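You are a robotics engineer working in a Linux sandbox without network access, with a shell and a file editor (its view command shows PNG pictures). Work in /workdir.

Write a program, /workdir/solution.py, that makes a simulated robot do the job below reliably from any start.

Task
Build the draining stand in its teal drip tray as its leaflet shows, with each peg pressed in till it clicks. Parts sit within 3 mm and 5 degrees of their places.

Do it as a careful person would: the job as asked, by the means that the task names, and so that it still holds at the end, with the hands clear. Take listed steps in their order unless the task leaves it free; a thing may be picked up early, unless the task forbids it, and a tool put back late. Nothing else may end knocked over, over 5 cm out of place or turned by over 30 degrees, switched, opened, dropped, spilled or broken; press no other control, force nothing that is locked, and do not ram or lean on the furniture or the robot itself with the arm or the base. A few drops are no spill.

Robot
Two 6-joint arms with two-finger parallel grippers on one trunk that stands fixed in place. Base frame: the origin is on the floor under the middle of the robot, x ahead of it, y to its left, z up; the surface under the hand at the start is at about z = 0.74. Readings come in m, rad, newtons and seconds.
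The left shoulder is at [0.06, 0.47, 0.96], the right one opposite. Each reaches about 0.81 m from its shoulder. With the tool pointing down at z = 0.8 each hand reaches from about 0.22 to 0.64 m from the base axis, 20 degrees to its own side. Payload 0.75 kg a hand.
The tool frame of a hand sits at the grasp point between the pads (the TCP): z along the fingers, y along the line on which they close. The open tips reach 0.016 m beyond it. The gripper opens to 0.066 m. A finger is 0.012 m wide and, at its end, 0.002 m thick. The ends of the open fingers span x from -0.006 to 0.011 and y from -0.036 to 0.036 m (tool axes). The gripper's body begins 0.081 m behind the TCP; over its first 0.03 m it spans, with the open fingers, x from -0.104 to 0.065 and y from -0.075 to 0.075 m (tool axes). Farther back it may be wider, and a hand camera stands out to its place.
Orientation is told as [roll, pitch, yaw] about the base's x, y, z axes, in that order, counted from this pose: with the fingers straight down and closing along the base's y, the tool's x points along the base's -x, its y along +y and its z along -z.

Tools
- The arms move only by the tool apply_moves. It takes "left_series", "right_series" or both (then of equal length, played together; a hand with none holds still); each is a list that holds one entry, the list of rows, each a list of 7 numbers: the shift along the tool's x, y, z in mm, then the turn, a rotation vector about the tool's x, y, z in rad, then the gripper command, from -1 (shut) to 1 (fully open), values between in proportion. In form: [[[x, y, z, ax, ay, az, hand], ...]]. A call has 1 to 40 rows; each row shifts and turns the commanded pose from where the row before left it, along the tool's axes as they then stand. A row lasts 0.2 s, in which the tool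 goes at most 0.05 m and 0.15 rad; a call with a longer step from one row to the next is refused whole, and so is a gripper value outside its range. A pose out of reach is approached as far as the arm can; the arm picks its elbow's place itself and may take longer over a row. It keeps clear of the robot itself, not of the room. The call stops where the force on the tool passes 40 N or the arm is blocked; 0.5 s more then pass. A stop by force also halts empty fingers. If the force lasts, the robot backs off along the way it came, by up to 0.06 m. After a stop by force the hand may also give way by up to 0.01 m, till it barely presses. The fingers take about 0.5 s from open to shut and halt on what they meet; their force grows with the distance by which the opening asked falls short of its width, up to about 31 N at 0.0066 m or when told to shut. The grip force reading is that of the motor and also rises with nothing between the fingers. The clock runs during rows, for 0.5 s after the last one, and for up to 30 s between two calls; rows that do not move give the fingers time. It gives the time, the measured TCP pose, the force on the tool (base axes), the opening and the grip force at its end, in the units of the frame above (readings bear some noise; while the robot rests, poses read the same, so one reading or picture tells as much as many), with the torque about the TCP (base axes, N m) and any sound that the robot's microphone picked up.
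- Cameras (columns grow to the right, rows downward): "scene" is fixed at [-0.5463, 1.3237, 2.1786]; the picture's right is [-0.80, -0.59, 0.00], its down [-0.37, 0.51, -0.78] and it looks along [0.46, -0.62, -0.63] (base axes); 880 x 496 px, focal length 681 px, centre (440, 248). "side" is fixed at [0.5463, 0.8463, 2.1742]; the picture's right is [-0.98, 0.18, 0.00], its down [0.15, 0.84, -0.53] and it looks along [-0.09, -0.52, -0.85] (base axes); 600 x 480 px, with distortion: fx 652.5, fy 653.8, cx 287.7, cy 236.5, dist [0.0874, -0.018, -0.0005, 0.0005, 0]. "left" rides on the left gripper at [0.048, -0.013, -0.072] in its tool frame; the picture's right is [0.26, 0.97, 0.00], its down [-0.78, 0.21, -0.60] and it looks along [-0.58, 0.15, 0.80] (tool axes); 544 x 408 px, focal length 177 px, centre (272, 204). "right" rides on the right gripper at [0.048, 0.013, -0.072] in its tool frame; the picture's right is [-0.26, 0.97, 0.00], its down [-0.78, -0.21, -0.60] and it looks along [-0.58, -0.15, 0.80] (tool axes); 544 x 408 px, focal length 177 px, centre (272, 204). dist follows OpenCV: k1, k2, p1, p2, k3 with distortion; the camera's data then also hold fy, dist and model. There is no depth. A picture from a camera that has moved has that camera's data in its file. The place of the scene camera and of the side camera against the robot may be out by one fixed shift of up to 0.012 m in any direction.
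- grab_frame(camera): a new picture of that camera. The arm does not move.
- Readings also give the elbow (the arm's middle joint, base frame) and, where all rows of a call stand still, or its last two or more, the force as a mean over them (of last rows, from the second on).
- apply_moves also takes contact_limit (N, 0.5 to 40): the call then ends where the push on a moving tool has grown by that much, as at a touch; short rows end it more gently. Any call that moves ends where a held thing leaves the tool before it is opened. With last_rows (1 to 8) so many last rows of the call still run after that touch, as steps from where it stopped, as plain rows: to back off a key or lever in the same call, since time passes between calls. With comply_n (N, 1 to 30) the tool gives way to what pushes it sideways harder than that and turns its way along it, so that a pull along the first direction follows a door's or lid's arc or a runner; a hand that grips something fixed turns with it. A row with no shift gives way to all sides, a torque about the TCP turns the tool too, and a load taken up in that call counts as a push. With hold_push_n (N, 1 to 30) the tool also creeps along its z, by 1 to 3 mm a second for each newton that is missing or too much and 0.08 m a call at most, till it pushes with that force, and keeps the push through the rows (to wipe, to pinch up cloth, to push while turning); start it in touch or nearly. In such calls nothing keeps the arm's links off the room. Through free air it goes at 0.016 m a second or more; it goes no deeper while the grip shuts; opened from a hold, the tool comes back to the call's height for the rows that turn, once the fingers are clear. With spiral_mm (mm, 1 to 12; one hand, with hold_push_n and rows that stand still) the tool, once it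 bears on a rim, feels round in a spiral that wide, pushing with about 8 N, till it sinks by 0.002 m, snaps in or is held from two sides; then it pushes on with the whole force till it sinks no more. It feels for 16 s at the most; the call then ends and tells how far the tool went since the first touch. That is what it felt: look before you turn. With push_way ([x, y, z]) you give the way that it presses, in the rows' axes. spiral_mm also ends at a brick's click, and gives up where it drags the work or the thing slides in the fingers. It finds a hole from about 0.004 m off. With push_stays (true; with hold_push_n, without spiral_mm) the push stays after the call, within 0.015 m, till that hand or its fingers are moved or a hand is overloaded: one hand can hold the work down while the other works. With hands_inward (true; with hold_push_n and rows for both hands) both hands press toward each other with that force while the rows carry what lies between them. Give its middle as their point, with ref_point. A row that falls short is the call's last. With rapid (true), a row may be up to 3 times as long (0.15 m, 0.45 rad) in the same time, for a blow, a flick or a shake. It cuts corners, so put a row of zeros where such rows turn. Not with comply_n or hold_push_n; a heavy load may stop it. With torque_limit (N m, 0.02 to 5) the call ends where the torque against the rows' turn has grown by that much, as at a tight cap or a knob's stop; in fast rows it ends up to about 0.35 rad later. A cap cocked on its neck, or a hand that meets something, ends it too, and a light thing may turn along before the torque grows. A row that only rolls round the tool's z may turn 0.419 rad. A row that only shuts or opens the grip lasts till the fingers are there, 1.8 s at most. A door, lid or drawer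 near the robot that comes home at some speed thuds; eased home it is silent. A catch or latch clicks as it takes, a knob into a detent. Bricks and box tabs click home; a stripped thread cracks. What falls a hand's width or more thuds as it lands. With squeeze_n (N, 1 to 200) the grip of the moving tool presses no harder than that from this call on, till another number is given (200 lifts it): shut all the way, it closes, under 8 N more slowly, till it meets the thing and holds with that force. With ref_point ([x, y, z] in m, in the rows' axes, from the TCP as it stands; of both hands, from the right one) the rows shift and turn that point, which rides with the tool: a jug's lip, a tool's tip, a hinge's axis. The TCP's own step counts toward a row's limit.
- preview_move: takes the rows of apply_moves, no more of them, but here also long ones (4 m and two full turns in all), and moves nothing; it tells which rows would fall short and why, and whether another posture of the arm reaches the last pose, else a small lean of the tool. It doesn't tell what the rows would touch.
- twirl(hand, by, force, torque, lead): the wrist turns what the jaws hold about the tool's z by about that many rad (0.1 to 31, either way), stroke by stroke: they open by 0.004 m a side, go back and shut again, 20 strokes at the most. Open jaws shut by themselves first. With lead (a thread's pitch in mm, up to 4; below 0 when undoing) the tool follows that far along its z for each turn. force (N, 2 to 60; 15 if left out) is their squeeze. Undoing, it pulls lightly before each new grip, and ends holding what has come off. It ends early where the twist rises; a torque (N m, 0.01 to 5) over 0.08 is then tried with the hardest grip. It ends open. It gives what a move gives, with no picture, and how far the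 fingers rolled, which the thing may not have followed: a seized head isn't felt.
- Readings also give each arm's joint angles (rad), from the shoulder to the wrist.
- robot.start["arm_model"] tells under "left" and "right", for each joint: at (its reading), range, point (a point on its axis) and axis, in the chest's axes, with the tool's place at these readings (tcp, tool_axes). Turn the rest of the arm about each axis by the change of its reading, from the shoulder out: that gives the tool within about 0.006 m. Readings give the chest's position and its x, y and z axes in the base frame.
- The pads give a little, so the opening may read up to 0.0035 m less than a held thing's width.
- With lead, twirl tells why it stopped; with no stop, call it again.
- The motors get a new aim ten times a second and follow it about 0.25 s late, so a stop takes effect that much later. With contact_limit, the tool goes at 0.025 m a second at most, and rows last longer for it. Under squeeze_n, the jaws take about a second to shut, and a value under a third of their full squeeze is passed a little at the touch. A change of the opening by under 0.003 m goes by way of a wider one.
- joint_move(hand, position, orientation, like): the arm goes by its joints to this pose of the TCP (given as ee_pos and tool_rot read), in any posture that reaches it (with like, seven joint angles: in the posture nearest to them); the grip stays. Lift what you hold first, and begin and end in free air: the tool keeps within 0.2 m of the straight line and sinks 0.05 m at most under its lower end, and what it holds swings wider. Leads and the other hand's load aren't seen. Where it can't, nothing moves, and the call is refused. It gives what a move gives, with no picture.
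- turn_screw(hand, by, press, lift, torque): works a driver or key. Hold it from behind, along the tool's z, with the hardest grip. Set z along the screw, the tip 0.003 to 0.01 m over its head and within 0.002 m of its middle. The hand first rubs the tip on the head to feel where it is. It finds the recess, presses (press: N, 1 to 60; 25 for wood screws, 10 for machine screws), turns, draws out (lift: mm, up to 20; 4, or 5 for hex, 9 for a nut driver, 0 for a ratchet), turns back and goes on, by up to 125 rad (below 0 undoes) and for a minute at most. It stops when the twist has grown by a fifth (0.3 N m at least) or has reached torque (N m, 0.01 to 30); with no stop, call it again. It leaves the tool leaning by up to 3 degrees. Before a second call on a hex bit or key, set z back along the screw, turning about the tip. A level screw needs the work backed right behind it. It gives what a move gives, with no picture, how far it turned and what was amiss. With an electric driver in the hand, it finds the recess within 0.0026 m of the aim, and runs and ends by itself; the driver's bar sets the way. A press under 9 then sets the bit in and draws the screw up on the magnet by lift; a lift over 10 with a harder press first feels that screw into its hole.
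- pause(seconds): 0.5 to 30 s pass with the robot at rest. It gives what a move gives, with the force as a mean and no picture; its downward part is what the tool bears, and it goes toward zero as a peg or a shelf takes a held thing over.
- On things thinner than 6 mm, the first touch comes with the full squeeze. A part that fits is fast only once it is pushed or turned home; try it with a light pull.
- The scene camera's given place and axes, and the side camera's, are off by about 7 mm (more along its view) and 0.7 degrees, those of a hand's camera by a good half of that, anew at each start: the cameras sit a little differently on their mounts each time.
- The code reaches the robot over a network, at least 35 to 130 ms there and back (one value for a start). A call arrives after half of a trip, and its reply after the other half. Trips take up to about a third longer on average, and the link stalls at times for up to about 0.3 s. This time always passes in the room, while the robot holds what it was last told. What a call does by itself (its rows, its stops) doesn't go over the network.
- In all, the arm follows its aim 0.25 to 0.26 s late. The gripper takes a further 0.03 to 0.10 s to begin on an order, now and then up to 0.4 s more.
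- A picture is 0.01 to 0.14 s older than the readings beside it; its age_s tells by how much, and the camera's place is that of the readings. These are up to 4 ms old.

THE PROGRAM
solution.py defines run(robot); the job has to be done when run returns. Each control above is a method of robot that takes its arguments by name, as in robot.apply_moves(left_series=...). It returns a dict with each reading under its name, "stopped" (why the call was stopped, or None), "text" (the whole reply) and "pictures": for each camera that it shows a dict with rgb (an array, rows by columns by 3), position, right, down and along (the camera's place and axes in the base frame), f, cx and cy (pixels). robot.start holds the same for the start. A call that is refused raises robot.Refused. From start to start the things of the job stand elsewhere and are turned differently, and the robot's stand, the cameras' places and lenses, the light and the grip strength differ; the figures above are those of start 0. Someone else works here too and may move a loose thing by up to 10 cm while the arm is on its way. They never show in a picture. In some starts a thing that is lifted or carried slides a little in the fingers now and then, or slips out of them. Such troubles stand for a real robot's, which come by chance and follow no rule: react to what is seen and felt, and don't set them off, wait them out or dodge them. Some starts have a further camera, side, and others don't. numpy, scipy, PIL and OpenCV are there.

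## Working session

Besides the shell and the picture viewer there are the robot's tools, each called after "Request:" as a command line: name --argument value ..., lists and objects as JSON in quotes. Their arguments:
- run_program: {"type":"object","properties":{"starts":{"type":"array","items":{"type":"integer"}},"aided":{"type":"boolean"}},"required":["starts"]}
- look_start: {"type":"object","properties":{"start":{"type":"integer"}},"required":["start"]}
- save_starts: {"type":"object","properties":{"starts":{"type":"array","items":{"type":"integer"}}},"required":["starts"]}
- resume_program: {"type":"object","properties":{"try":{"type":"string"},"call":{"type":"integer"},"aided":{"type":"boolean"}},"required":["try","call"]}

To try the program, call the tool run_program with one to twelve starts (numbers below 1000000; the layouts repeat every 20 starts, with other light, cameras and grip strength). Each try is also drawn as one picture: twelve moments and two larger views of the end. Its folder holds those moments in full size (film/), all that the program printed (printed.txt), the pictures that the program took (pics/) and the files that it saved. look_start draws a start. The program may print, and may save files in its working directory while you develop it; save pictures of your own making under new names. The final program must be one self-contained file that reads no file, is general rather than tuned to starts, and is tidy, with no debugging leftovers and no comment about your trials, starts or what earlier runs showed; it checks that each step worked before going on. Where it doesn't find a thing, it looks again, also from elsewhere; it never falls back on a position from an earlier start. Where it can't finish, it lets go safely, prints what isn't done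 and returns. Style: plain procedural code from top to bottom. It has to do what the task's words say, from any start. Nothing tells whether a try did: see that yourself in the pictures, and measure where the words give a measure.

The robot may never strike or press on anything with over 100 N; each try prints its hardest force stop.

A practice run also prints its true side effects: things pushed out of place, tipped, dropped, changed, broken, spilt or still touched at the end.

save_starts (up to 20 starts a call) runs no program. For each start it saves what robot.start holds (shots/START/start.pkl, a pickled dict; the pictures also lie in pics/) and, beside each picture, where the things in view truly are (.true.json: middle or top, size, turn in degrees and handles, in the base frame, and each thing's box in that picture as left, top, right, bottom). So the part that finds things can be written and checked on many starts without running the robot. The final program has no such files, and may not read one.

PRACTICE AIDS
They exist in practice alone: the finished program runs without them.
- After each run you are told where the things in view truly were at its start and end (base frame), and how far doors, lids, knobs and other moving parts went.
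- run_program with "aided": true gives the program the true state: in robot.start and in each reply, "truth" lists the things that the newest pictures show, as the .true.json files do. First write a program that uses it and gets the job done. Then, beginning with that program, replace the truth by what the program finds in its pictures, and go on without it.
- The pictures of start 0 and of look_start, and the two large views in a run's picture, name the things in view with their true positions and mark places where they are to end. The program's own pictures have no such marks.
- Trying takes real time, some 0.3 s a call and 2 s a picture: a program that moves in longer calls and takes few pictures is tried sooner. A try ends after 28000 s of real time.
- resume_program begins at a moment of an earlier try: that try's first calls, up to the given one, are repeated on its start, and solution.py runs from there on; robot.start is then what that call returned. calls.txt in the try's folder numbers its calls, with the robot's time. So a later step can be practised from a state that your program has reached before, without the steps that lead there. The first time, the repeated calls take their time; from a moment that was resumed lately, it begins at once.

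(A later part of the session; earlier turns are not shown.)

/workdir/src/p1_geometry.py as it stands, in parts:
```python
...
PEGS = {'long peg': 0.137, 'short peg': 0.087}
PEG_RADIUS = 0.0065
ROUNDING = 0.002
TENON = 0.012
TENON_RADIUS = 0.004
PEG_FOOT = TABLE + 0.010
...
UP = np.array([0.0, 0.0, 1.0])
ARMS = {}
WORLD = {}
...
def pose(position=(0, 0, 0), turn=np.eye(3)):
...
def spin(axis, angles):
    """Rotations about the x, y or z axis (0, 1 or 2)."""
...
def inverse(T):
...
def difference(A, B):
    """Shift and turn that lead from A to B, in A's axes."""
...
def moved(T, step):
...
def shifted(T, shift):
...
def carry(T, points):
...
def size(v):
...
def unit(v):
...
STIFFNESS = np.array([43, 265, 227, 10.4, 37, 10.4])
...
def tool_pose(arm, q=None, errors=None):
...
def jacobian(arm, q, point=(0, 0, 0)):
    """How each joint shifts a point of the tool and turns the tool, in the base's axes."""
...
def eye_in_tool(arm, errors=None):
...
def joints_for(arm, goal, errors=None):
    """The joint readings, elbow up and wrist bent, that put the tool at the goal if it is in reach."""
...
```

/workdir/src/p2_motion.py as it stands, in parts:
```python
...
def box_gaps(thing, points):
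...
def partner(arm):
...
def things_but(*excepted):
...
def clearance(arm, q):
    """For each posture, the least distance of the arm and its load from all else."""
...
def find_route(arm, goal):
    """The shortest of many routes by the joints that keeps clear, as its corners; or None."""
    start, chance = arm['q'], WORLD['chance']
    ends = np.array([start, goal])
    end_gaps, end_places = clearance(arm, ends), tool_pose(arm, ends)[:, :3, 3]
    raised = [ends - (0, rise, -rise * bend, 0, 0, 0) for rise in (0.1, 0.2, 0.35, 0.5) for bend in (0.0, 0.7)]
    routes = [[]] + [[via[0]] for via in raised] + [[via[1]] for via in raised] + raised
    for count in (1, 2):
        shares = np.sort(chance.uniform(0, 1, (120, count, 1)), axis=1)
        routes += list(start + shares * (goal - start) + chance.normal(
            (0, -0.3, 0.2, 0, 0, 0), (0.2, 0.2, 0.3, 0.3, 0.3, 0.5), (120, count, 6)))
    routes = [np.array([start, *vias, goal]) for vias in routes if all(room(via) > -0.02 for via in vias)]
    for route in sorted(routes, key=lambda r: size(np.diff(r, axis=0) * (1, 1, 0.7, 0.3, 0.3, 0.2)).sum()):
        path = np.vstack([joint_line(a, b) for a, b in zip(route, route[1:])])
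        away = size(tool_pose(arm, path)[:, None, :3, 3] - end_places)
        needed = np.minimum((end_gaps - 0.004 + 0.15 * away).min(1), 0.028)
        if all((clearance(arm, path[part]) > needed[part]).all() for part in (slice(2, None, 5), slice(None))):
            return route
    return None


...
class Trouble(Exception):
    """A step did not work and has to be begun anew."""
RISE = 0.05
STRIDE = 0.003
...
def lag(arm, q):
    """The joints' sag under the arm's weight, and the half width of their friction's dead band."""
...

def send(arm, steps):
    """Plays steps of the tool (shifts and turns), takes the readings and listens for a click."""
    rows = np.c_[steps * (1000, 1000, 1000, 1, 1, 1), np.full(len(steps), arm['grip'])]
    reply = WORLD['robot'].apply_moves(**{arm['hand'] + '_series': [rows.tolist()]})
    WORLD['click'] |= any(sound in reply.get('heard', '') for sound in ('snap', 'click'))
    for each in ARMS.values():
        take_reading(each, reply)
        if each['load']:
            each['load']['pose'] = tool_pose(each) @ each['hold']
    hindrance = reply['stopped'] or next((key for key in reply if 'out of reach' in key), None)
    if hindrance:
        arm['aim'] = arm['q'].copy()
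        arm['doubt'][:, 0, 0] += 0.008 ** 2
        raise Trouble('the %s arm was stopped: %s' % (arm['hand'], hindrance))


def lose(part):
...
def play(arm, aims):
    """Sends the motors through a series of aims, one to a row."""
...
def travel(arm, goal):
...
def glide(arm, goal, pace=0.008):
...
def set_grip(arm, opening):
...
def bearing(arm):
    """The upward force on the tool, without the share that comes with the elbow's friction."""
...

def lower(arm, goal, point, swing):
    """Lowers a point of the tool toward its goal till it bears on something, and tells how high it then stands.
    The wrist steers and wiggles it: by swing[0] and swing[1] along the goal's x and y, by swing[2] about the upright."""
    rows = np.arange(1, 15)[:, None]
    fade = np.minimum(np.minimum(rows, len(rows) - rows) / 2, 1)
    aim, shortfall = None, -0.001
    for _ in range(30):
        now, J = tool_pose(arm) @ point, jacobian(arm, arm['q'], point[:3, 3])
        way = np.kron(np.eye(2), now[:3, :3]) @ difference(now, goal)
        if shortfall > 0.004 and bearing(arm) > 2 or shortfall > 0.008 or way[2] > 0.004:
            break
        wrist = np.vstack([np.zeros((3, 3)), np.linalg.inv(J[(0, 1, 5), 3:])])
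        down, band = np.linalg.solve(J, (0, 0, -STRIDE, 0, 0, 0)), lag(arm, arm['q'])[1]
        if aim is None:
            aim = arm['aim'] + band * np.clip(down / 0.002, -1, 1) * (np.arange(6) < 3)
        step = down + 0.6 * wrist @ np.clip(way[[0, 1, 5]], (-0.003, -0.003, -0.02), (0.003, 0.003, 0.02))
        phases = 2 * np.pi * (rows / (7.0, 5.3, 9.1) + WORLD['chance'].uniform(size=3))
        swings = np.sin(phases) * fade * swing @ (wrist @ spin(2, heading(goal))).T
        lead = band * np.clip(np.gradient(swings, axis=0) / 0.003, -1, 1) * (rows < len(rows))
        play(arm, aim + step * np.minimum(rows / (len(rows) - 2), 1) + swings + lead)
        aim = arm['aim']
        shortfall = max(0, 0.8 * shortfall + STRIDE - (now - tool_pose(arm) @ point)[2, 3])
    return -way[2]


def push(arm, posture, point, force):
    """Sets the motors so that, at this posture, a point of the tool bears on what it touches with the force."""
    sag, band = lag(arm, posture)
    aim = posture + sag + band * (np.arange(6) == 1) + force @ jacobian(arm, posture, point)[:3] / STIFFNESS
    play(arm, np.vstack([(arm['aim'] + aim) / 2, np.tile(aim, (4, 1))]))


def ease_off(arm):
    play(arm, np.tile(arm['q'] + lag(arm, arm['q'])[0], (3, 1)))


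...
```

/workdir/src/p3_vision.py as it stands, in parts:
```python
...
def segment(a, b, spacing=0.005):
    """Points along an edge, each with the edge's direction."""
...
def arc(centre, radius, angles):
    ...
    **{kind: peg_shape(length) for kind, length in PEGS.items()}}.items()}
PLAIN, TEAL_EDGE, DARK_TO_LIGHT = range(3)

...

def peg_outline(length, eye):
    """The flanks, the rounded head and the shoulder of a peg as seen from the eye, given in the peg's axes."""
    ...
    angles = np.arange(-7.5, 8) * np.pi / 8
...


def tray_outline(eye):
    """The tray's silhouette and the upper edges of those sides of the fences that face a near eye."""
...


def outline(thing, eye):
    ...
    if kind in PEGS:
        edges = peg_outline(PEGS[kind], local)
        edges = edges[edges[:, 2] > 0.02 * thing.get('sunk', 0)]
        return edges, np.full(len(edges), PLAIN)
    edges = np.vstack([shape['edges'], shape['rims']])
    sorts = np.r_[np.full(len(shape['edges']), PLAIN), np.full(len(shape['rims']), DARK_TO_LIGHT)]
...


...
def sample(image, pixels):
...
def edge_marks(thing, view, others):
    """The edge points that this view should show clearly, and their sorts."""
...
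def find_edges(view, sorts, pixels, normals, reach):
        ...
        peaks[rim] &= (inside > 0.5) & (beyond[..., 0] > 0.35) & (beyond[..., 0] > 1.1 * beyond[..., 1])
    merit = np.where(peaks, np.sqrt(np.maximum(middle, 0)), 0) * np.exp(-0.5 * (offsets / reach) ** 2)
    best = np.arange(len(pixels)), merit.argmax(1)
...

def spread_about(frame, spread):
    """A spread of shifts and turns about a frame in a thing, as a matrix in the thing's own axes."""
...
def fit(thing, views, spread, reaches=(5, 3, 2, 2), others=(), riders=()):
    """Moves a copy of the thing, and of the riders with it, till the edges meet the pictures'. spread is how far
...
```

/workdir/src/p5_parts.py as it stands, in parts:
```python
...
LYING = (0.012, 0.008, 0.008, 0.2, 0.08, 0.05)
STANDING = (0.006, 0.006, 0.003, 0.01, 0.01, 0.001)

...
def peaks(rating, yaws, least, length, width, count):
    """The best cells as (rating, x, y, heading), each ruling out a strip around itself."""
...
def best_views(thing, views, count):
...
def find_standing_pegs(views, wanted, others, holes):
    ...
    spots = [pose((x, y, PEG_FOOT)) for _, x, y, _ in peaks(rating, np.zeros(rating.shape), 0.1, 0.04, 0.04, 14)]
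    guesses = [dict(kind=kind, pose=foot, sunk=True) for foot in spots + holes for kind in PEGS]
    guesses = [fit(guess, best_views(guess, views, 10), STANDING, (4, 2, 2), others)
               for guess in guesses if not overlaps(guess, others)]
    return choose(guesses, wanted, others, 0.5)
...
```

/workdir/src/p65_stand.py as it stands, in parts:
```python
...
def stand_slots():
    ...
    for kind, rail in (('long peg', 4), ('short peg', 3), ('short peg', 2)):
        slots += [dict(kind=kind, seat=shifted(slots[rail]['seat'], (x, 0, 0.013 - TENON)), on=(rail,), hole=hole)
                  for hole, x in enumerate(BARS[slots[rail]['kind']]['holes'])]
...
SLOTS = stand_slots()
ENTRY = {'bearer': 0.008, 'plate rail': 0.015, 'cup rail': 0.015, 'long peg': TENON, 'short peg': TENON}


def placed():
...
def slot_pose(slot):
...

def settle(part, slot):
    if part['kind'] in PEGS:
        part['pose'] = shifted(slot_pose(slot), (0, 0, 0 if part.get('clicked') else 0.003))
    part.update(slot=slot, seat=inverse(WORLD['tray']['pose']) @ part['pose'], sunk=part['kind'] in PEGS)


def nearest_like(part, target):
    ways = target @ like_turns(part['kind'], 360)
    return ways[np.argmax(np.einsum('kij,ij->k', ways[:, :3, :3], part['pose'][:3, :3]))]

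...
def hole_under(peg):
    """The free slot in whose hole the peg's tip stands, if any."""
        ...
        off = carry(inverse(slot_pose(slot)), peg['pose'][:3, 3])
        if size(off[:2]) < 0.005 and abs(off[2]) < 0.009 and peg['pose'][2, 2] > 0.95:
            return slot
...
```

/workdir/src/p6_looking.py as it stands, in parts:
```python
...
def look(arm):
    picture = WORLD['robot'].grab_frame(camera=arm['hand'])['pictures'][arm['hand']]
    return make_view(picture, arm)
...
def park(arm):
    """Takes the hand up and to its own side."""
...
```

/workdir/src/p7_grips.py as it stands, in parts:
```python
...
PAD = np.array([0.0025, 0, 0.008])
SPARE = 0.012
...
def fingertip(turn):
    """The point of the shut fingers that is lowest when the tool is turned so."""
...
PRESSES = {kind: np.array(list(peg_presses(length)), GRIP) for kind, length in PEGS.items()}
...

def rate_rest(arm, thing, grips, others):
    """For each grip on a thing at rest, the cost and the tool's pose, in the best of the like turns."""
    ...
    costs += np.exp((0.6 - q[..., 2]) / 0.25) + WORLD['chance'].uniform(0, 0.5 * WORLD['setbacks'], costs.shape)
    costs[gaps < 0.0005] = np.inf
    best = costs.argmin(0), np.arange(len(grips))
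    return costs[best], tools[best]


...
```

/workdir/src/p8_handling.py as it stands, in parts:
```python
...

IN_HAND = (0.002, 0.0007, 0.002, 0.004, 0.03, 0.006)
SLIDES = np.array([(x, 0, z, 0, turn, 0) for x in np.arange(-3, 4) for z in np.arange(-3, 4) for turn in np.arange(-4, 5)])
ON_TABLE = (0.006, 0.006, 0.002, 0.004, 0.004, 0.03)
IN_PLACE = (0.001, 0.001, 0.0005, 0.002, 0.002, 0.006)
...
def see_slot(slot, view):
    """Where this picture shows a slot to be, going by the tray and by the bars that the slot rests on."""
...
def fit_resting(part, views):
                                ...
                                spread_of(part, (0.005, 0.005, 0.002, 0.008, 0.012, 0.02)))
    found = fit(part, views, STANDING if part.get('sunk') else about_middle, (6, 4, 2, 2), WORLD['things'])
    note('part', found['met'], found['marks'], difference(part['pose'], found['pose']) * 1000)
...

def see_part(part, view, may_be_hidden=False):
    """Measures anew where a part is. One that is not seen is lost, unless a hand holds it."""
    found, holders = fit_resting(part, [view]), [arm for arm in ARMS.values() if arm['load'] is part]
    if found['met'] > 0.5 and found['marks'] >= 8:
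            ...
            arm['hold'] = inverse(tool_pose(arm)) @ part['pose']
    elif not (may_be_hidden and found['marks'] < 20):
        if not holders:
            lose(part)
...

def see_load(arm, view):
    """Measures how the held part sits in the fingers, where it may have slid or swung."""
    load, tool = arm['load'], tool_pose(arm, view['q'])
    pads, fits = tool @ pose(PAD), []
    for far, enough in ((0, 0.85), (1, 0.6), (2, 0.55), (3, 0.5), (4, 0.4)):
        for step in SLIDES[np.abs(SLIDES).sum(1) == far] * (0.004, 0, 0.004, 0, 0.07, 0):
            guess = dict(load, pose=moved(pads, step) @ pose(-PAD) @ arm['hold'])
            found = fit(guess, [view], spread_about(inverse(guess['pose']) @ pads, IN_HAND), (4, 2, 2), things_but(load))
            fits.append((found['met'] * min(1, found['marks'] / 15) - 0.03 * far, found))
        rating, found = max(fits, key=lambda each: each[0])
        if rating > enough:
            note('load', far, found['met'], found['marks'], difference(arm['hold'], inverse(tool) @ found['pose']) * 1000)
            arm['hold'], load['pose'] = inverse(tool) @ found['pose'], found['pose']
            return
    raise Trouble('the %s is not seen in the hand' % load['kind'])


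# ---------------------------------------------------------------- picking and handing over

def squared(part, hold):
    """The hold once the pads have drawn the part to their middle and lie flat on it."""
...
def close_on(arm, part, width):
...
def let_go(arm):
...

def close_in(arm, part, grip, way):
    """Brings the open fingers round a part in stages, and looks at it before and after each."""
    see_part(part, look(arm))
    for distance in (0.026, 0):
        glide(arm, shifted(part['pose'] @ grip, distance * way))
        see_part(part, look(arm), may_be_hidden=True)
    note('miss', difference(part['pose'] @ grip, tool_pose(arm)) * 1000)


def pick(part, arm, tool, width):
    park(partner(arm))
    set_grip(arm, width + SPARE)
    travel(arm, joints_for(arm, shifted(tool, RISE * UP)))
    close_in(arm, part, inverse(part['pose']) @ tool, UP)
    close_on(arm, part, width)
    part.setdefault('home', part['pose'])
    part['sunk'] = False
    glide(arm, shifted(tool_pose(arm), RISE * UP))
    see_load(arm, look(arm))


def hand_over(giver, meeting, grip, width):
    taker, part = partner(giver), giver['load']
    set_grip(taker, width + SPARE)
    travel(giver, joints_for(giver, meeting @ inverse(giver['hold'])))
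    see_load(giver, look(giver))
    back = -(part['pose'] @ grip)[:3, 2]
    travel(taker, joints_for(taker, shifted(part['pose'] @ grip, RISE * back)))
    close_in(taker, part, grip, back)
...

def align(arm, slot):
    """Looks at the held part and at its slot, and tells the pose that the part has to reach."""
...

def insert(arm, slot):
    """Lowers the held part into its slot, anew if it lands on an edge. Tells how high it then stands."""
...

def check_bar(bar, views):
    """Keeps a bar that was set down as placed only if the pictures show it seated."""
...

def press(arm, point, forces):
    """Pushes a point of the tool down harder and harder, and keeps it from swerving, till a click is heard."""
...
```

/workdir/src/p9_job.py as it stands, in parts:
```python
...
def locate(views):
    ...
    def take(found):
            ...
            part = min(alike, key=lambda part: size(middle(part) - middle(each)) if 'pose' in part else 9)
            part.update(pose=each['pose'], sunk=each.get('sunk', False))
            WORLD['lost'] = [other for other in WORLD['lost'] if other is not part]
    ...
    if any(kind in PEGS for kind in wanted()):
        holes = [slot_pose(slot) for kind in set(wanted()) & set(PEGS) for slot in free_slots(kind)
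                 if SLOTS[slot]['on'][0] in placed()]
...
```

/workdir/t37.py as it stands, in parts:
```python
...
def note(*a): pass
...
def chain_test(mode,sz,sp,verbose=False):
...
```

```bash
cd /workdir && rm -rf src_ctx7 && cp -r src src_ctx7 && python3 - <<'EOF'
import re
def sub(f,a,b,n=1):
    s=open(f).read()
    assert s.count(a)>=1,(f,a)
    assert n==0 or s.count(a)==n,(f,a,s.count(a))
    open(f,'w').write(s.replace(a,b))
def between(f,a,b,new):
    s=open(f).read();i=s.index(a);j=s.index(b,i) if b else len(s)
    open(f,'w').write(s[:i]+new+s[j:])
f='src/p3_vision.py'
sub(f,"PLAIN, TEAL_EDGE, DARK_TO_LIGHT = range(3)","PLAIN, TEAL_EDGE, DARK_TO_LIGHT, PEG_END = range(4)")
between(f,"def peg_outline(","def tray_outline(",'''def flanks(radius, low, high, eye, spacing):
    grazed = np.arctan2(eye[1], eye[0]) + np.arccos(min(radius / size(eye[:2]), 1)) * np.array([1, -1])
    return np.vstack([segment((x, y, low), (x, y, high), spacing) for x, y in arc((0, 0, 0), radius, grazed)[:, :2]])


def round_end(radius, level, way, eye):
    """The outline of a rod's rounded end, which lies at this level and points up (way 1) or down (way -1)."""
    angles = np.arange(-7.5, 8) * np.pi / 8
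    edge = arc((0, 0, level - way * ROUNDING), radius - ROUNDING, np.arctan2(eye[1], eye[0]) + angles)
    outward, toward = np.cross(edge[:, 3:], UP), unit(eye - edge[:, :3]) * (1, 1, way)
    slant = np.arctan(-(outward * toward).sum(1) / toward[:, 2])
    shown = np.where(slant > 0, np.abs(np.cos(angles)) + np.abs(toward[:, 2]) > 0.7, toward[:, 2] > 0.6)
    slant = np.where(slant > 0, slant, np.pi / 4)[:, None]
    edge[:, :3] += ROUNDING * (np.cos(slant) * outward + np.sin(slant) * way * UP)
    return edge[shown]


def clear_of(radius, low, high, edges, eye):
    """The edges that the eye sees neither behind nor before a rod between two levels."""
    rays = edges[:, :3] - eye
    shares = (np.linspace(low, high, 7)[:, None] - eye[2]) / rays[:, 2]
    return edges[size(eye[:2] + shares[..., None] * rays[:, :2]).min(0) > radius + 0.0005]


def peg_outline(length, eye):
    """The silhouette of a peg as seen from the eye, given in the peg's axes, and its edges' sorts."""
    shaft = np.vstack([flanks(PEG_RADIUS, TENON, length - ROUNDING, eye, 0.005), round_end(PEG_RADIUS, length, 1, eye)])
    tenon = np.vstack([flanks(TENON_RADIUS, 0, TENON, eye, 0.004), round_end(TENON_RADIUS, 0, -1, eye)])
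    end = np.vstack([clear_of(PEG_RADIUS, TENON + 0.001, 2 * TENON, tenon, eye),
                     clear_of(TENON_RADIUS, 0.001, TENON, round_end(PEG_RADIUS, TENON, -1, eye), eye)])
    return np.vstack([shaft, end]), np.repeat([PLAIN, PEG_END], [len(shaft), len(end)])


''')
sub(f,'''        edges = peg_outline(PEGS[kind], local)
        edges = edges[edges[:, 2] > 0.02 * thing.get('sunk', 0)]
        return edges, np.full(len(edges), PLAIN)
''','''        edges, sorts = peg_outline(PEGS[kind], local)
        shown = edges[:, 2] > (0.02 if thing.get('sunk') else -1)
        return edges[shown], sorts[shown]
''')
sub(f,'''    merit = np.where(peaks''','''    end = sorts == PEG_END
    if end.any():
        peaks[end] &= sample(view['image'], line[end, 2:-2] - 1.5 * normals[end, None])[..., 0] > 0.25
    merit = np.where(peaks''')
EOF
cat > t38.py <<'EOF'
from t37 import *
import t37
for ax,pi in ((0.0015,0.03),(0.0015,0.07),(0.0005,0.03)):
    chain_test('joint',0.001,(0.0001,0.0007,ax,0.004,pi,0.006),ax==0.0015 and pi==0.03)
EOF
python3 t38.py
```

```text
{'name': 'long peg', 'centre': [0.497, -0.1, 0.861], 'size': [0.013, 0.013, 0.137], 'yaw': -18.0, 'tilt': 0, 'foot_top_z': [0.792, 0.929]}
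ep 264 right z -0.2734301419174967
   278 far 0 met 0.95 [-0.6 -0.1 -0.4] along -0.1 tilt 2/1
   280 far 0 met 0.98 [-1.1 -0.4 -0.7] along -0.1 tilt 0/0
   291 far 0 met 0.95 [-0.5 -0.7  0.2] along -0.6 tilt 2/0
   297 far 0 met 0.95 [-0.9 -1.1 -0.3] along -0.5 tilt 3/2
   299 far 0 met 0.93 [ 1.  -0.7  0.1] along 0.2 tilt 5/4
   301 far 0 met 0.96 [-0.3 -1.1 -0.4] along -0.3 tilt 1/1
   311 far 0 met 0.93 [ 0.5 -0.8 -0.5] along 0.4 tilt 3/3
ep 316 right z -0.39462252602395775
   329 far 0 met 0.88 [ 0.6 -0.2 -0.2] along 0.4 tilt 1/1
   331 far 0 met 0.85 [ 0.  -0.2 -0.4] along 0.3 tilt 0/1
   339 far 0 met 0.89 [-0.3 -0.3 -0.4] along 0.1 tilt 2/3
ep 356 right z 0.07741438987707294
   369 far 0 met 0.89 [-0.9 -0.   0.8] along -1.2 tilt 1/1
   371 far 0 met 0.95 [-1.   0.1 -0.4] along -0.3 tilt 1/2
   379 far 0 met 1.00 [-1.5  0.2 -0.3] along -0.8 tilt 1/1
ep 386 right z -0.4011487104527145
   400 far 0 met 0.89 [-0.4 -0.6  0.1] along -0.3 tilt 1/1
   402 far 0 met 0.89 [ 0.2 -0.5 -0.5] along 0.5 tilt 2/1
   408 far 0 met 0.93 [-1.4 -0.2 -1.6] along 0.3 tilt 2/5
   411 far 0 met 0.81 [-0.6 -0.3 -0.9] along 0.3 tilt 4/6
   417 far 1 met 0.74 [ 0.2 -0.1 -1.7] along 1.4 tilt 9/12
ep 478 right z 0.03225108443338787
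   492 far 0 met 0.97 [-0.7 -0.1 -0.2] along 0.0 tilt 0/1
   494 far 0 met 0.87 [ 0.   0.5 -0.1] along 0.4 tilt 0/1
   501 far 0 met 1.00 [-0.6 -0.6 -0.7] along 0.1 tilt 2/1
   504 far 0 met 0.95 [ 0.1  0.1 -0.7] along 0.5 tilt 2/2
   512 far 0 met 0.94 [ 0.   0.4 -0.5] along 0.6 tilt 2/3
ep 641 right z 0.11325060934885833
   655 far 0 met 0.97 [0.6 0.4 0.3] along 0.3 tilt 1/0
   657 far 0 met 0.94 [ 0.1  0.  -0. ] along 0.1 tilt 2/0
   664 far 0 met 0.96 [-0.3 -0.3 -0.7] along 0.1 tilt 4/5
ep 730 right z -0.17052311706755585
   743 far 0 met 0.88 [ 0.2 -0.7 -1.1] along 0.5 tilt 1/1
   745 far 0 met 0.86 [ 0.5 -1.2 -0.6] along -0.1 tilt 1/1
   752 far 0 met 0.96 [ 1.1 -1.  -1. ] along 0.6 tilt 2/3
ep 776 left z 0.5804118006955683
   787 far 0 met 0.82 [ 0.1 -1.5 -0.2] along 0.8 tilt 1/1
   789 far 0 met 0.91 [-0.   0.1 -0.6] along 0.4 tilt 2/1
   791 far 0 met 0.91 [-0.2 -0.6 -0.4] along 0.5 tilt 3/2
   802 far 0 met 0.90 [-0.6 -0.3  0.4] along -0.4 tilt 1/0
ep 875 right z -0.27132321885048327
   889 far 0 met 0.84 [ 0.3 -0.5  0.9] along -0.9 tilt 1/0
   891 far 0 met 0.82 [ 0.5 -0.2  0.1] along -0.1 tilt 1/0
   898 far 0 met 0.79 [ 0.9 -0.3  0.9] along -0.7 tilt 2/1
joint 0.001 (0.0001, 0.0007, 0.0015, 0.004, 0.03, 0.006) mean [ 0.06  0.85 -0.33  0.06] rms [0.52 0.96 0.66 1.15] max [1.4  2.11 1.71 3.3 ]
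joint 0.001 (0.0001, 0.0007, 0.0015, 0.004, 0.07, 0.006) mean [ 0.06  0.84 -0.32  0.12] rms [0.54 0.96 0.66 1.15] max [1.43 2.13 1.75 3.37]
joint 0.001 (0.0001, 0.0007, 0.0005, 0.004, 0.03, 0.006) mean [ 0.04  0.85 -0.32  0.04] rms [0.53 0.96 0.66 1.15] max [1.37 2.1  1.71 3.27]
```

```bash
cd /workdir && cat > ed.py <<'EOF'
def sub(f,a,b,n=1):
    s=open(f).read()
    assert s.count(a)>=1,(f,a)
    assert n==0 or s.count(a)==n,(f,a,s.count(a))
    open(f,'w').write(s.replace(a,b))
def between(f,a,b,new):
    s=open(f).read();i=s.index(a);j=s.index(b,i) if b else len(s)
    open(f,'w').write(s[:i]+new+s[j:])
P1,P2,P3,P4,P5,P6,P65,P7,P8,P9=['src/%s.py'%n for n in 'p1_geometry p2_motion p3_vision p4_finding p5_parts p6_looking p65_stand p7_grips p8_handling p9_job'.split()]
EOF
python3 - <<'EOF'
from ed import *
# ---- motion
sub(P2,'''    end_gaps, end_places = clearance(arm, ends), tool_pose(arm, ends)[:, :3, 3]
''','''    end_gaps, end_places = clearance(arm, ends), tool_pose(arm, ends)[:, :3, 3]
    if end_gaps[1] < -0.004:
        return None
''')
sub(P2,"    rows = np.arange(1, 15)[:, None]\n","    rows = np.arange(1, 15 if any(swing) else 7)[:, None]\n")
sub(P2,'''        wrist = np.vstack([np.zeros((3, 3)), np.linalg.inv(J[(0, 1, 5), 3:])])
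        down, band''','''        wrist, down, band''')
sub(P2,"wrist, down, band = np.linalg.solve(J, (0, 0, -STRIDE, 0, 0, 0)), lag(arm, arm['q'])[1]","wrist, down, band = steering(J), np.linalg.solve(J, (0, 0, -STRIDE, 0, 0, 0)), lag(arm, arm['q'])[1]")
sub(P2,'''def lower(arm, goal''','''def steering(J):
    """The wrist's steps that shift a point along x and y and turn it about the upright."""
    return np.vstack([np.zeros((3, 3)), np.linalg.inv(J[(0, 1, 5), 3:])])


def lower(arm, goal''')
between(P2,"def push(","def ease_off(",'''def press(arm, point, spot, forces):
    """Pushes a point of the tool down harder and harder till a click is heard, while the wrist steers it over a spot.
    Tells how high above the spot it has ended."""
    posture, start, steered = arm['q'].copy(), carry(tool_pose(arm), point), np.zeros(6)
    J = jacobian(arm, posture, point)
    sag, band = lag(arm, posture)
    per_newton = -J[2] / STIFFNESS * (1, 1, 1, 0.5, 0.5, 0.5)
    for force in forces:
        now = carry(tool_pose(arm), point)
        note('  press', force, (now - spot) * 1000, 'F', bearing(arm), WORLD['click'])
        if WORLD['click'] or size((now - spot)[:2]) > 0.012 or (now - spot)[2] < -0.005:
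            break
        steered += 0.6 * steering(J)[:, :2] @ np.clip((spot - now)[:2], -0.003, 0.003)
        sunk = np.linalg.solve(J, (0, 0, (now - start)[2], 0, 0, 0))
        aim = posture + sunk + sag + band * (np.arange(6) == 1) + force * per_newton + steered
        play(arm, np.vstack([(arm['aim'] + aim) / 2, np.tile(aim, (3, 1))]))
    height = (carry(tool_pose(arm), point) - spot)[2]
    ease_off(arm)
    return height


''')
sub(P2,'''def send(arm, steps):
    """Plays steps of the tool (shifts and turns), takes the readings and listens for a click."""''','''def listen(reply):
    WORLD['click'] |= any(sound in reply.get('heard', '') for sound in ('snap', 'click'))
    return reply


def send(arm, steps):
    """Plays steps of the tool (shifts and turns) and takes the readings."""''')
sub(P2,'''    reply = WORLD['robot'].apply_moves(**{arm['hand'] + '_series': [rows.tolist()]})
    WORLD['click'] |= any(sound in reply.get('heard', '') for sound in ('snap', 'click'))
''','''    reply = listen(WORLD['robot'].apply_moves(**{arm['hand'] + '_series': [rows.tolist()]}))
''')
sub(P6,"picture = WORLD['robot'].grab_frame(camera=arm['hand'])['pictures'][arm['hand']]","picture = listen(WORLD['robot'].grab_frame(camera=arm['hand']))['pictures'][arm['hand']]")
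# ---- finding
sub(P5,"STANDING = (0.006, 0.006, 0.003, 0.01, 0.01, 0.001)","SUNK = {'holder': (0.006, 0.006, 0.001, 0.003, 0.003, 0.001), 'hole': (0.001, 0.001, 0.0015, 0.06, 0.06, 0.001)}")
sub(P5,'''    guesses = [dict(kind=kind, pose=foot, sunk=True) for foot in spots + holes for kind in PEGS]
    guesses = [fit(guess, best_views(guess, views, 10), STANDING, (4, 2, 2), others)
''','''    guesses = [dict(kind=kind, pose=foot, sunk=sunk) for sunk, feet in (('holder', spots), ('hole', holes))
               for foot in feet for kind in PEGS]
    guesses = [fit(guess, best_views(guess, views, 10), SUNK[guess['sunk']], (6, 4, 2, 2), others)
''')
sub(P9,"sunk=each.get('sunk', False))","sunk=each.get('sunk'))")
sub(P9,"holes = [slot_pose(slot) for kind","holes = [shifted(slot_pose(slot), 0.003 * UP) for kind")
# ---- stand
between(P65,"def settle(","def nearest_like(",'''def settle(part, slot):
    if part['kind'] in PEGS:
        level = np.clip((part['pose'] - slot_pose(slot))[2, 3], 0, 0.006)
        tip = slot_pose(slot)[:3, 3] + level * UP
        part.update(sunk='hole', pose=slot_pose(slot) if part.get('clicked') else pose(tip, part['pose'][:3, :3]))
    part.update(slot=slot, seat=inverse(WORLD['tray']['pose']) @ part['pose'])


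''')
sub(P65,"ENTRY = {'bearer': 0.008, 'plate rail': 0.015, 'cup rail': 0.015, 'long peg': TENON, 'short peg': TENON}",
"ENTRY = {'bearer': 0.008, 'plate rail': 0.015, 'cup rail': 0.015, 'long peg': TENON, 'short peg': TENON}\nAT_BOTTOM = 0.0025\nIN_HOLE = 0.008")
sub(P65,"(x, 0, 0.013 - TENON)","(x, 0, 0.0122 - TENON)")
sub(P65,"abs(off[2]) < 0.009 and","abs(off[2]) < IN_HOLE and")
# ---- grips
sub(P7,'''def rate_rest(arm''','''def sight_blocked(arm, tools, peg):
    """For each pose of the tool, whether a placed peg would hide this peg's tip from the camera."""
    eyes, shares = (tools @ eye_in_tool(arm))[:, None, :3, 3], np.linspace(0.2, 0.9, 8)[:, None]
    line = eyes * shares + carry(peg['pose'], TENON * UP) * (1 - shares)
    return sum(box_gaps(other, line).min(1) < 0.008 for other in placed().values() if other['kind'] in PEGS) > 0


def rate_rest(arm''')
sub(P7,'''    costs[gaps < 0.0005] = np.inf
''','''    costs[gaps < 0.0005] = np.inf
    if thing['kind'] in PEGS and thing['pose'][2, 3] > PEG_FOOT + 0.015:
        costs[gaps > 0] += 1.2 * sight_blocked(arm, tools[gaps > 0], thing)
''')
sub(P7,"def sight_blocked(arm, tools, peg):","def sight_blocked(arm, tools, peg, others):")
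sub(P7,"for other in placed().values() if other['kind'] in PEGS) > 0","for other in others if other['kind'] in PEGS) > 0")
sub(P7,"whether a placed peg would","whether another peg would")
sub(P7,"tools[gaps > 0], thing)","tools[gaps > 0], thing, others)")
# ---- handling
sub(P8,'''IN_HAND = (0.002, 0.0007, 0.002, 0.004, 0.03, 0.006)
SLIDES = np.array([(x, 0, z, 0, turn, 0) for x in np.arange(-3, 4) for z in np.arange(-3, 4) for turn in np.arange(-4, 5)])
''','''BAR_IN_HAND = (0.002, 0.0007, 0.002, 0.005, 0.03, 0.005)
PEG_IN_HAND = (0.0001, 0.0007, 0.001, 0.004, 0.04, 0.006)
SLIDES = np.array([(x, 0, z, 0, turn, 0) for x in range(-3, 4) for z in range(-4, 5) for turn in range(-4, 5)])
''')
sub(P8,"found = fit(part, views, STANDING if part.get('sunk') else about_middle, (6, 4, 2, 2), WORLD['things'])",
"""reaches = (9, 6, 4, 2, 2) if part.get('sunk') == 'hole' else (6, 4, 2, 2)
    found = fit(part, views, SUNK.get(part.get('sunk'), about_middle), reaches, WORLD['things'])""")
sub(P8,'''def see_part(part, view, may_be_hidden=False):''','''def see_part(part, views):''')
sub(P8,"fit_resting(part, [view]), [arm","fit_resting(part, views), [arm")
sub(P8,"    elif not (may_be_hidden and found['marks'] < 20):\n","    else:\n")
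between(P8,"def see_load(","    raise Trouble('the %s is not seen in the hand'",'''def see_load(arm, view):
    """Measures how the held part sits in the fingers, where it may have slid or swung."""
    load, tool = arm['load'], tool_pose(arm, view['q'])
    is_peg = load['kind'] in PEGS
    along = arm['hold'][:3, 2 if is_peg else 0]
    between_pads = pose(PAD, spin(1, np.arctan2(along[0], along[2])))
    pads, fits = tool @ between_pads, []
    distances = np.abs(SLIDES) @ (3 if is_peg else 1, 0, 1, 0, 1, 0)
    for far, enough in enumerate((0.8, 0.62, 0.55, 0.5, 0.4)):
        for step in SLIDES[distances == far] * (0.004, 0, 0.004, 0, 0.07, 0):
            guess = dict(load, pose=moved(pads, step) @ inverse(between_pads) @ arm['hold'])
            spread = spread_about(inverse(guess['pose']) @ pads, PEG_IN_HAND if is_peg else BAR_IN_HAND)
            found = fit(guess, [view], spread, (4, 2, 2), things_but(load))
            fits.append((found['met'] * min(1, found['marks'] / 15) - 0.03 * far, found))
        rating, found = max(fits, key=lambda each: each[0])
        if rating > enough:
            note('load', far, found['met'], found['marks'], difference(arm['hold'], inverse(tool) @ found['pose']) * 1000)
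            arm['hold'], load['pose'] = inverse(tool) @ found['pose'], found['pose']
            return
''')
between(P8,"def close_in(","def hand_over(",'''def close_in(arm, part, grip, way):
    """Brings the open fingers round a part in stages, and looks at it before and after each."""
    views = [look(arm)]
    see_part(part, views)
    for distance in (0.026, 0):
        glide(arm, shifted(part['pose'] @ grip, distance * way))
        views.append(look(arm))
        if len(edge_marks(part, views[-1], things_but(part))[0]) >= 20:
            see_part(part, views[-1:], keep=False)
        see_part(part, views)
    note('miss', difference(part['pose'] @ grip, tool_pose(arm)) * 1000)


def pick(part, arm, tool, width):
    park(partner(arm))
    set_grip(arm, width + SPARE)
    travel(arm, joints_for(arm, shifted(tool, RISE * UP)))
    close_in(arm, part, inverse(part['pose']) @ tool, UP)
    slot = hole_under(part) if part.get('sunk') == 'hole' else None
    close_on(arm, part, width)
    part.setdefault('home', part['pose'])
    if slot is None or draw_out(arm, slot):
        part['sunk'] = None
        glide(arm, shifted(tool_pose(arm), RISE * UP))
        see_load(arm, look(arm))


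''')
sub(P8,'''    set_grip(taker, width + SPARE)
    travel(giver''','''    park(taker)
    set_grip(taker, width + SPARE)
    travel(giver''')
sub(P8,'''            travel(arm, joints_for(arm, shifted(tool, RISE * UP)))
            return arm, key''','''            park(partner(arm))
            travel(arm, joints_for(arm, shifted(tool, RISE * UP)))
            return arm, key''')
between(P8,"def insert(","def check_bar(",'''def land(arm, slot, target, swing):
    """Brings the held part just over its slot, looks again, and lowers it with a wiggle till it bears on something."""
    part = arm['load']
    for _ in range(3):
        glide(arm, shifted(target, (ENTRY[part['kind']] + 0.008) * UP) @ inverse(arm['hold']))
        target = align(arm, slot)
        if size(part['pose'][:2, 2]) < 0.05 and size((part['pose'] - target)[:2, 3]) < 0.005:
            break
    lower(arm, target, arm['hold'], (swing, swing, 0 if part['kind'] in PEGS else 6 * swing))


def release(arm, slot):
    ease_off(arm)
    settle(arm['load'], slot)
    let_go(arm)
    glide(arm, shifted(tool_pose(arm), RISE * UP))


def place_bar(arm, slot):
    """Lowers the held bar into its slot, anew if it lands on an edge, lets go and checks it."""
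    bar, target = arm['load'], align(arm, slot)
    for swing in SWINGS:
        land(arm, slot, target, swing)
        target = align(arm, slot)
        note('HEIGHT', difference(target, bar['pose']) * 1000, 'F', bearing(arm))
        if (bar['pose'] - target)[2, 3] < AT_BOTTOM:
            bar['unchecked'] = True
            release(arm, slot)
            return check_bar(bar, [look(arm)])
        ease_off(arm)
    raise Trouble('the %s does not go into its place' % bar['kind'])


''')
sub(P8,'''def align(arm, slot):''','''SWINGS = (0.002, 0.002, 0.003, 0.003, 0.004)


def align(arm, slot):''')
between(P8,"def press(arm","",'''def draw_out(arm, slot):
    """Lifts the held peg a little and tells whether it comes free. If its rail comes along, the peg sticks in its
    hole: it is put back and let go."""
    peg, rail, start = arm['load'], placed()[SLOTS[slot]['on'][0]], tool_pose(arm)
    hole = pose(carry(inverse(rail['pose']), slot_pose(slot)[:3, 3]))
    glide(arm, shifted(start, 0.009 * UP))
    view, rise = look(arm), (tool_pose(arm) - start)[2, 3]
    stays = fit(rail, [view], IN_PLACE, (4, 2, 2), things_but(rail))
    hanging = [dict(rail, pose=moved(rail['pose'] @ hole, (0, 0, rise, 0, slope, 0)) @ inverse(hole)) for slope in (-0.04, 0, 0.04)]
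    hangs = max((fit(guess, [view], spread_about(hole, (0.001, 0.001, 0.001, 0.02, 0.03, 0.01)), (4, 2, 2), things_but(rail))
                 for guess in hanging), key=lambda found: found['met'])
    lifted = (hangs['pose'] @ hole - stays['pose'] @ hole)[2, 3]
    note('DRAW', 'rise', rise * 1000, 'stays', stays['met'], stays['marks'], 'hangs', hangs['met'], hangs['marks'], lifted * 1000)
    if hangs['met'] < stays['met'] + 0.05 or lifted < rise / 2:
        return True
    lower(arm, start @ arm['hold'], arm['hold'], (0.001, 0.001, 0))
    peg['clicked'] = WORLD['click'] or peg['tried'].count(slot) > 1
    release(arm, slot)
    return False


def sighted_level(arm, slot):
    """How high the held peg's tip stands over the bottom of its hole, and the pose that it has down there."""
    peg = arm['load']
    peg['sunk'] = 'hole'
    target = align(arm, slot)
    peg['sunk'] = None
    note('HEIGHT', (peg['pose'] - target)[:3, 3] * 1000, 'tilt', peg['pose'][:2, 2] * 1000, 'F', bearing(arm), 'click', WORLD['click'])
    return (peg['pose'] - target)[2, 3], target


def place_peg(arm, slot):
    """Sets the held peg into a hole and presses it. It is let go if it clicks or sticks halfway, and drawn out again
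    if it stands on the rim or has dropped to the bottom without a click."""
    peg, target = arm['load'], align(arm, slot)
    for swing in SWINGS:
        WORLD['click'] = False
        land(arm, slot, target, swing)
        ease_off(arm)
        level, target = sighted_level(arm, slot)
        if level < IN_HOLE and not WORLD['click']:
            gripped = carry(inverse(arm['hold']), PAD)[2] * UP
            press(arm, carry(arm['hold'], gripped), carry(target, gripped), range(7, 20 if level > AT_BOTTOM else 14, 3))
            if not WORLD['click']:
                level, target = sighted_level(arm, slot)
        note('PEG', peg['number'], 'slot', slot, 'level', level * 1000, 'click', WORLD['click'])
        if WORLD['click'] or AT_BOTTOM < level < IN_HOLE:
            peg['clicked'] = WORLD['click']
            return release(arm, slot)
        if level <= AT_BOTTOM:
            peg['tried'].append(slot)
        if not draw_out(arm, slot):
            return
        if level <= AT_BOTTOM:
            return glide(arm, shifted(tool_pose(arm), RISE * UP))
    raise Trouble('the %s does not go into its hole' % peg['kind'])


def press_home(peg):
    """Presses with the fingertips on the head of a peg that stands in a hole. One that lies at the bottom without
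    a click, or has withstood three presses, is left to be picked up again."""
    slot, length, ways = peg['slot'], PEGS[peg['kind']], []
    for arm in ARMS.values():
        costs, tools = rate_rest(arm, dict(peg, pose=slot_pose(slot)), PRESSES[peg['kind']], things_but(peg))
        costs += 0.3 * np.abs(joints_for(arm, tools) - arm['q']).sum(1)
        ways.append((costs.min(), arm, tools[costs.argmin()]))
    cost, arm, tool = min(ways, key=lambda way: way[0])
    if not np.isfinite(cost):
        raise Trouble('no hand can press on the ' + peg['kind'])
    park(partner(arm))
    set_grip(arm, 0.03)
    travel(arm, joints_for(arm, shifted(tool, 0.025 * UP)))
    view, tip = look(arm), fingertip(tool)
    home = carry(see_slot(slot, view), length * UP)
    see_part(peg, [view])
    head = pose((*carry(peg['pose'], length * UP)[:2], home[2]), tool[:3, :3])
    set_grip(arm, 0.003)
    glide(arm, shifted(head, 0.012 * UP) @ inverse(tip))
    WORLD['click'] = False
    level = lower(arm, head, tip, (0, 0, 0))
    peg['presses'] = peg.get('presses', 0) + 1
    hardest = min(20 + 6 * peg['presses'], 35) if level > AT_BOTTOM else 20
    after = press(arm, tip[:3, 3], home, range(8, hardest + 1, 3))
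    note('PRESSED', peg['number'], 'slot', slot, 'level', level * 1000, after * 1000, 'click', WORLD['click'])
    peg['clicked'] = WORLD['click']
    settle(peg, slot)
    if not peg['clicked'] and (abs(after) < AT_BOTTOM or peg['presses'] % 3 == 0):
        peg['pose'][2, 3] = slot_pose(slot)[2, 3] + max(after, 0)
        peg['tried'].append(peg.pop('slot'))
    glide(arm, shifted(tool_pose(arm), 0.03 * UP))
''')
between(P8,"def see_part(","def see_load(",'''def see_part(part, views):
    """Measures anew where a part is. One that is not seen is lost, unless a hand holds it."""
    found, holders = fit_resting(part, views), [arm for arm in ARMS.values() if arm['load'] is part]
    last = fit_resting(found, views[-1:]) if len(views) > 1 else found
    if found['met'] < 0.5 or found['marks'] < 8 or last['met'] < 0.4 and last['marks'] >= 20:
        if not holders:
            lose(part)
        raise Trouble('the %s is not where it was' % part['kind'])
    part['pose'] = found['pose']
    for arm in holders:
        arm['hold'] = inverse(tool_pose(arm)) @ part['pose']


''')
sub(P8,'''        if len(edge_marks(part, views[-1], things_but(part))[0]) >= 20:
            see_part(part, views[-1:], keep=False)
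''','')
EOF
grep -n "sunk" src/*.py | cut -c1-170
```

```text
src/p2_motion.py:175:    part.pop('sunk', None)
src/p2_motion.py:305:        sunk = np.linalg.solve(J, (0, 0, (now - start)[2], 0, 0, 0))
src/p2_motion.py:306:        aim = posture + sunk + sag + band * (np.arange(6) == 1) + force * per_newton + steered
src/p3_vision.py:158:        shown = edges[:, 2] > (0.02 if thing.get('sunk') else -1)
src/p5_parts.py:113:    guesses = [dict(kind=kind, pose=foot, sunk=sunk) for sunk, feet in (('holder', spots), ('hole', holes))
src/p5_parts.py:115:    guesses = [fit(guess, best_views(guess, views, 10), SUNK[guess['sunk']], (6, 4, 2, 2), others)
src/p65_stand.py:54:        part.update(sunk='hole', pose=slot_pose(slot) if part.get('clicked') else pose(tip, part['pose'][:3, :3]))
src/p8_handling.py:42:    reaches = (9, 6, 4, 2, 2) if part.get('sunk') == 'hole' else (6, 4, 2, 2)
src/p8_handling.py:43:    found = fit(part, views, SUNK.get(part.get('sunk'), about_middle), reaches, WORLD['things'])
src/p8_handling.py:126:    slot = hole_under(part) if part.get('sunk') == 'hole' else None
src/p8_handling.py:130:        part['sunk'] = None
src/p8_handling.py:257:    peg['sunk'] = 'hole'
src/p8_handling.py:259:    peg['sunk'] = None
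src/p9_job.py:42:            part.update(pose=each['pose'], sunk=each.get('sunk'))
src/p9_job.py:46:            if part['sunk'] and hole_under(part) is not None:
```

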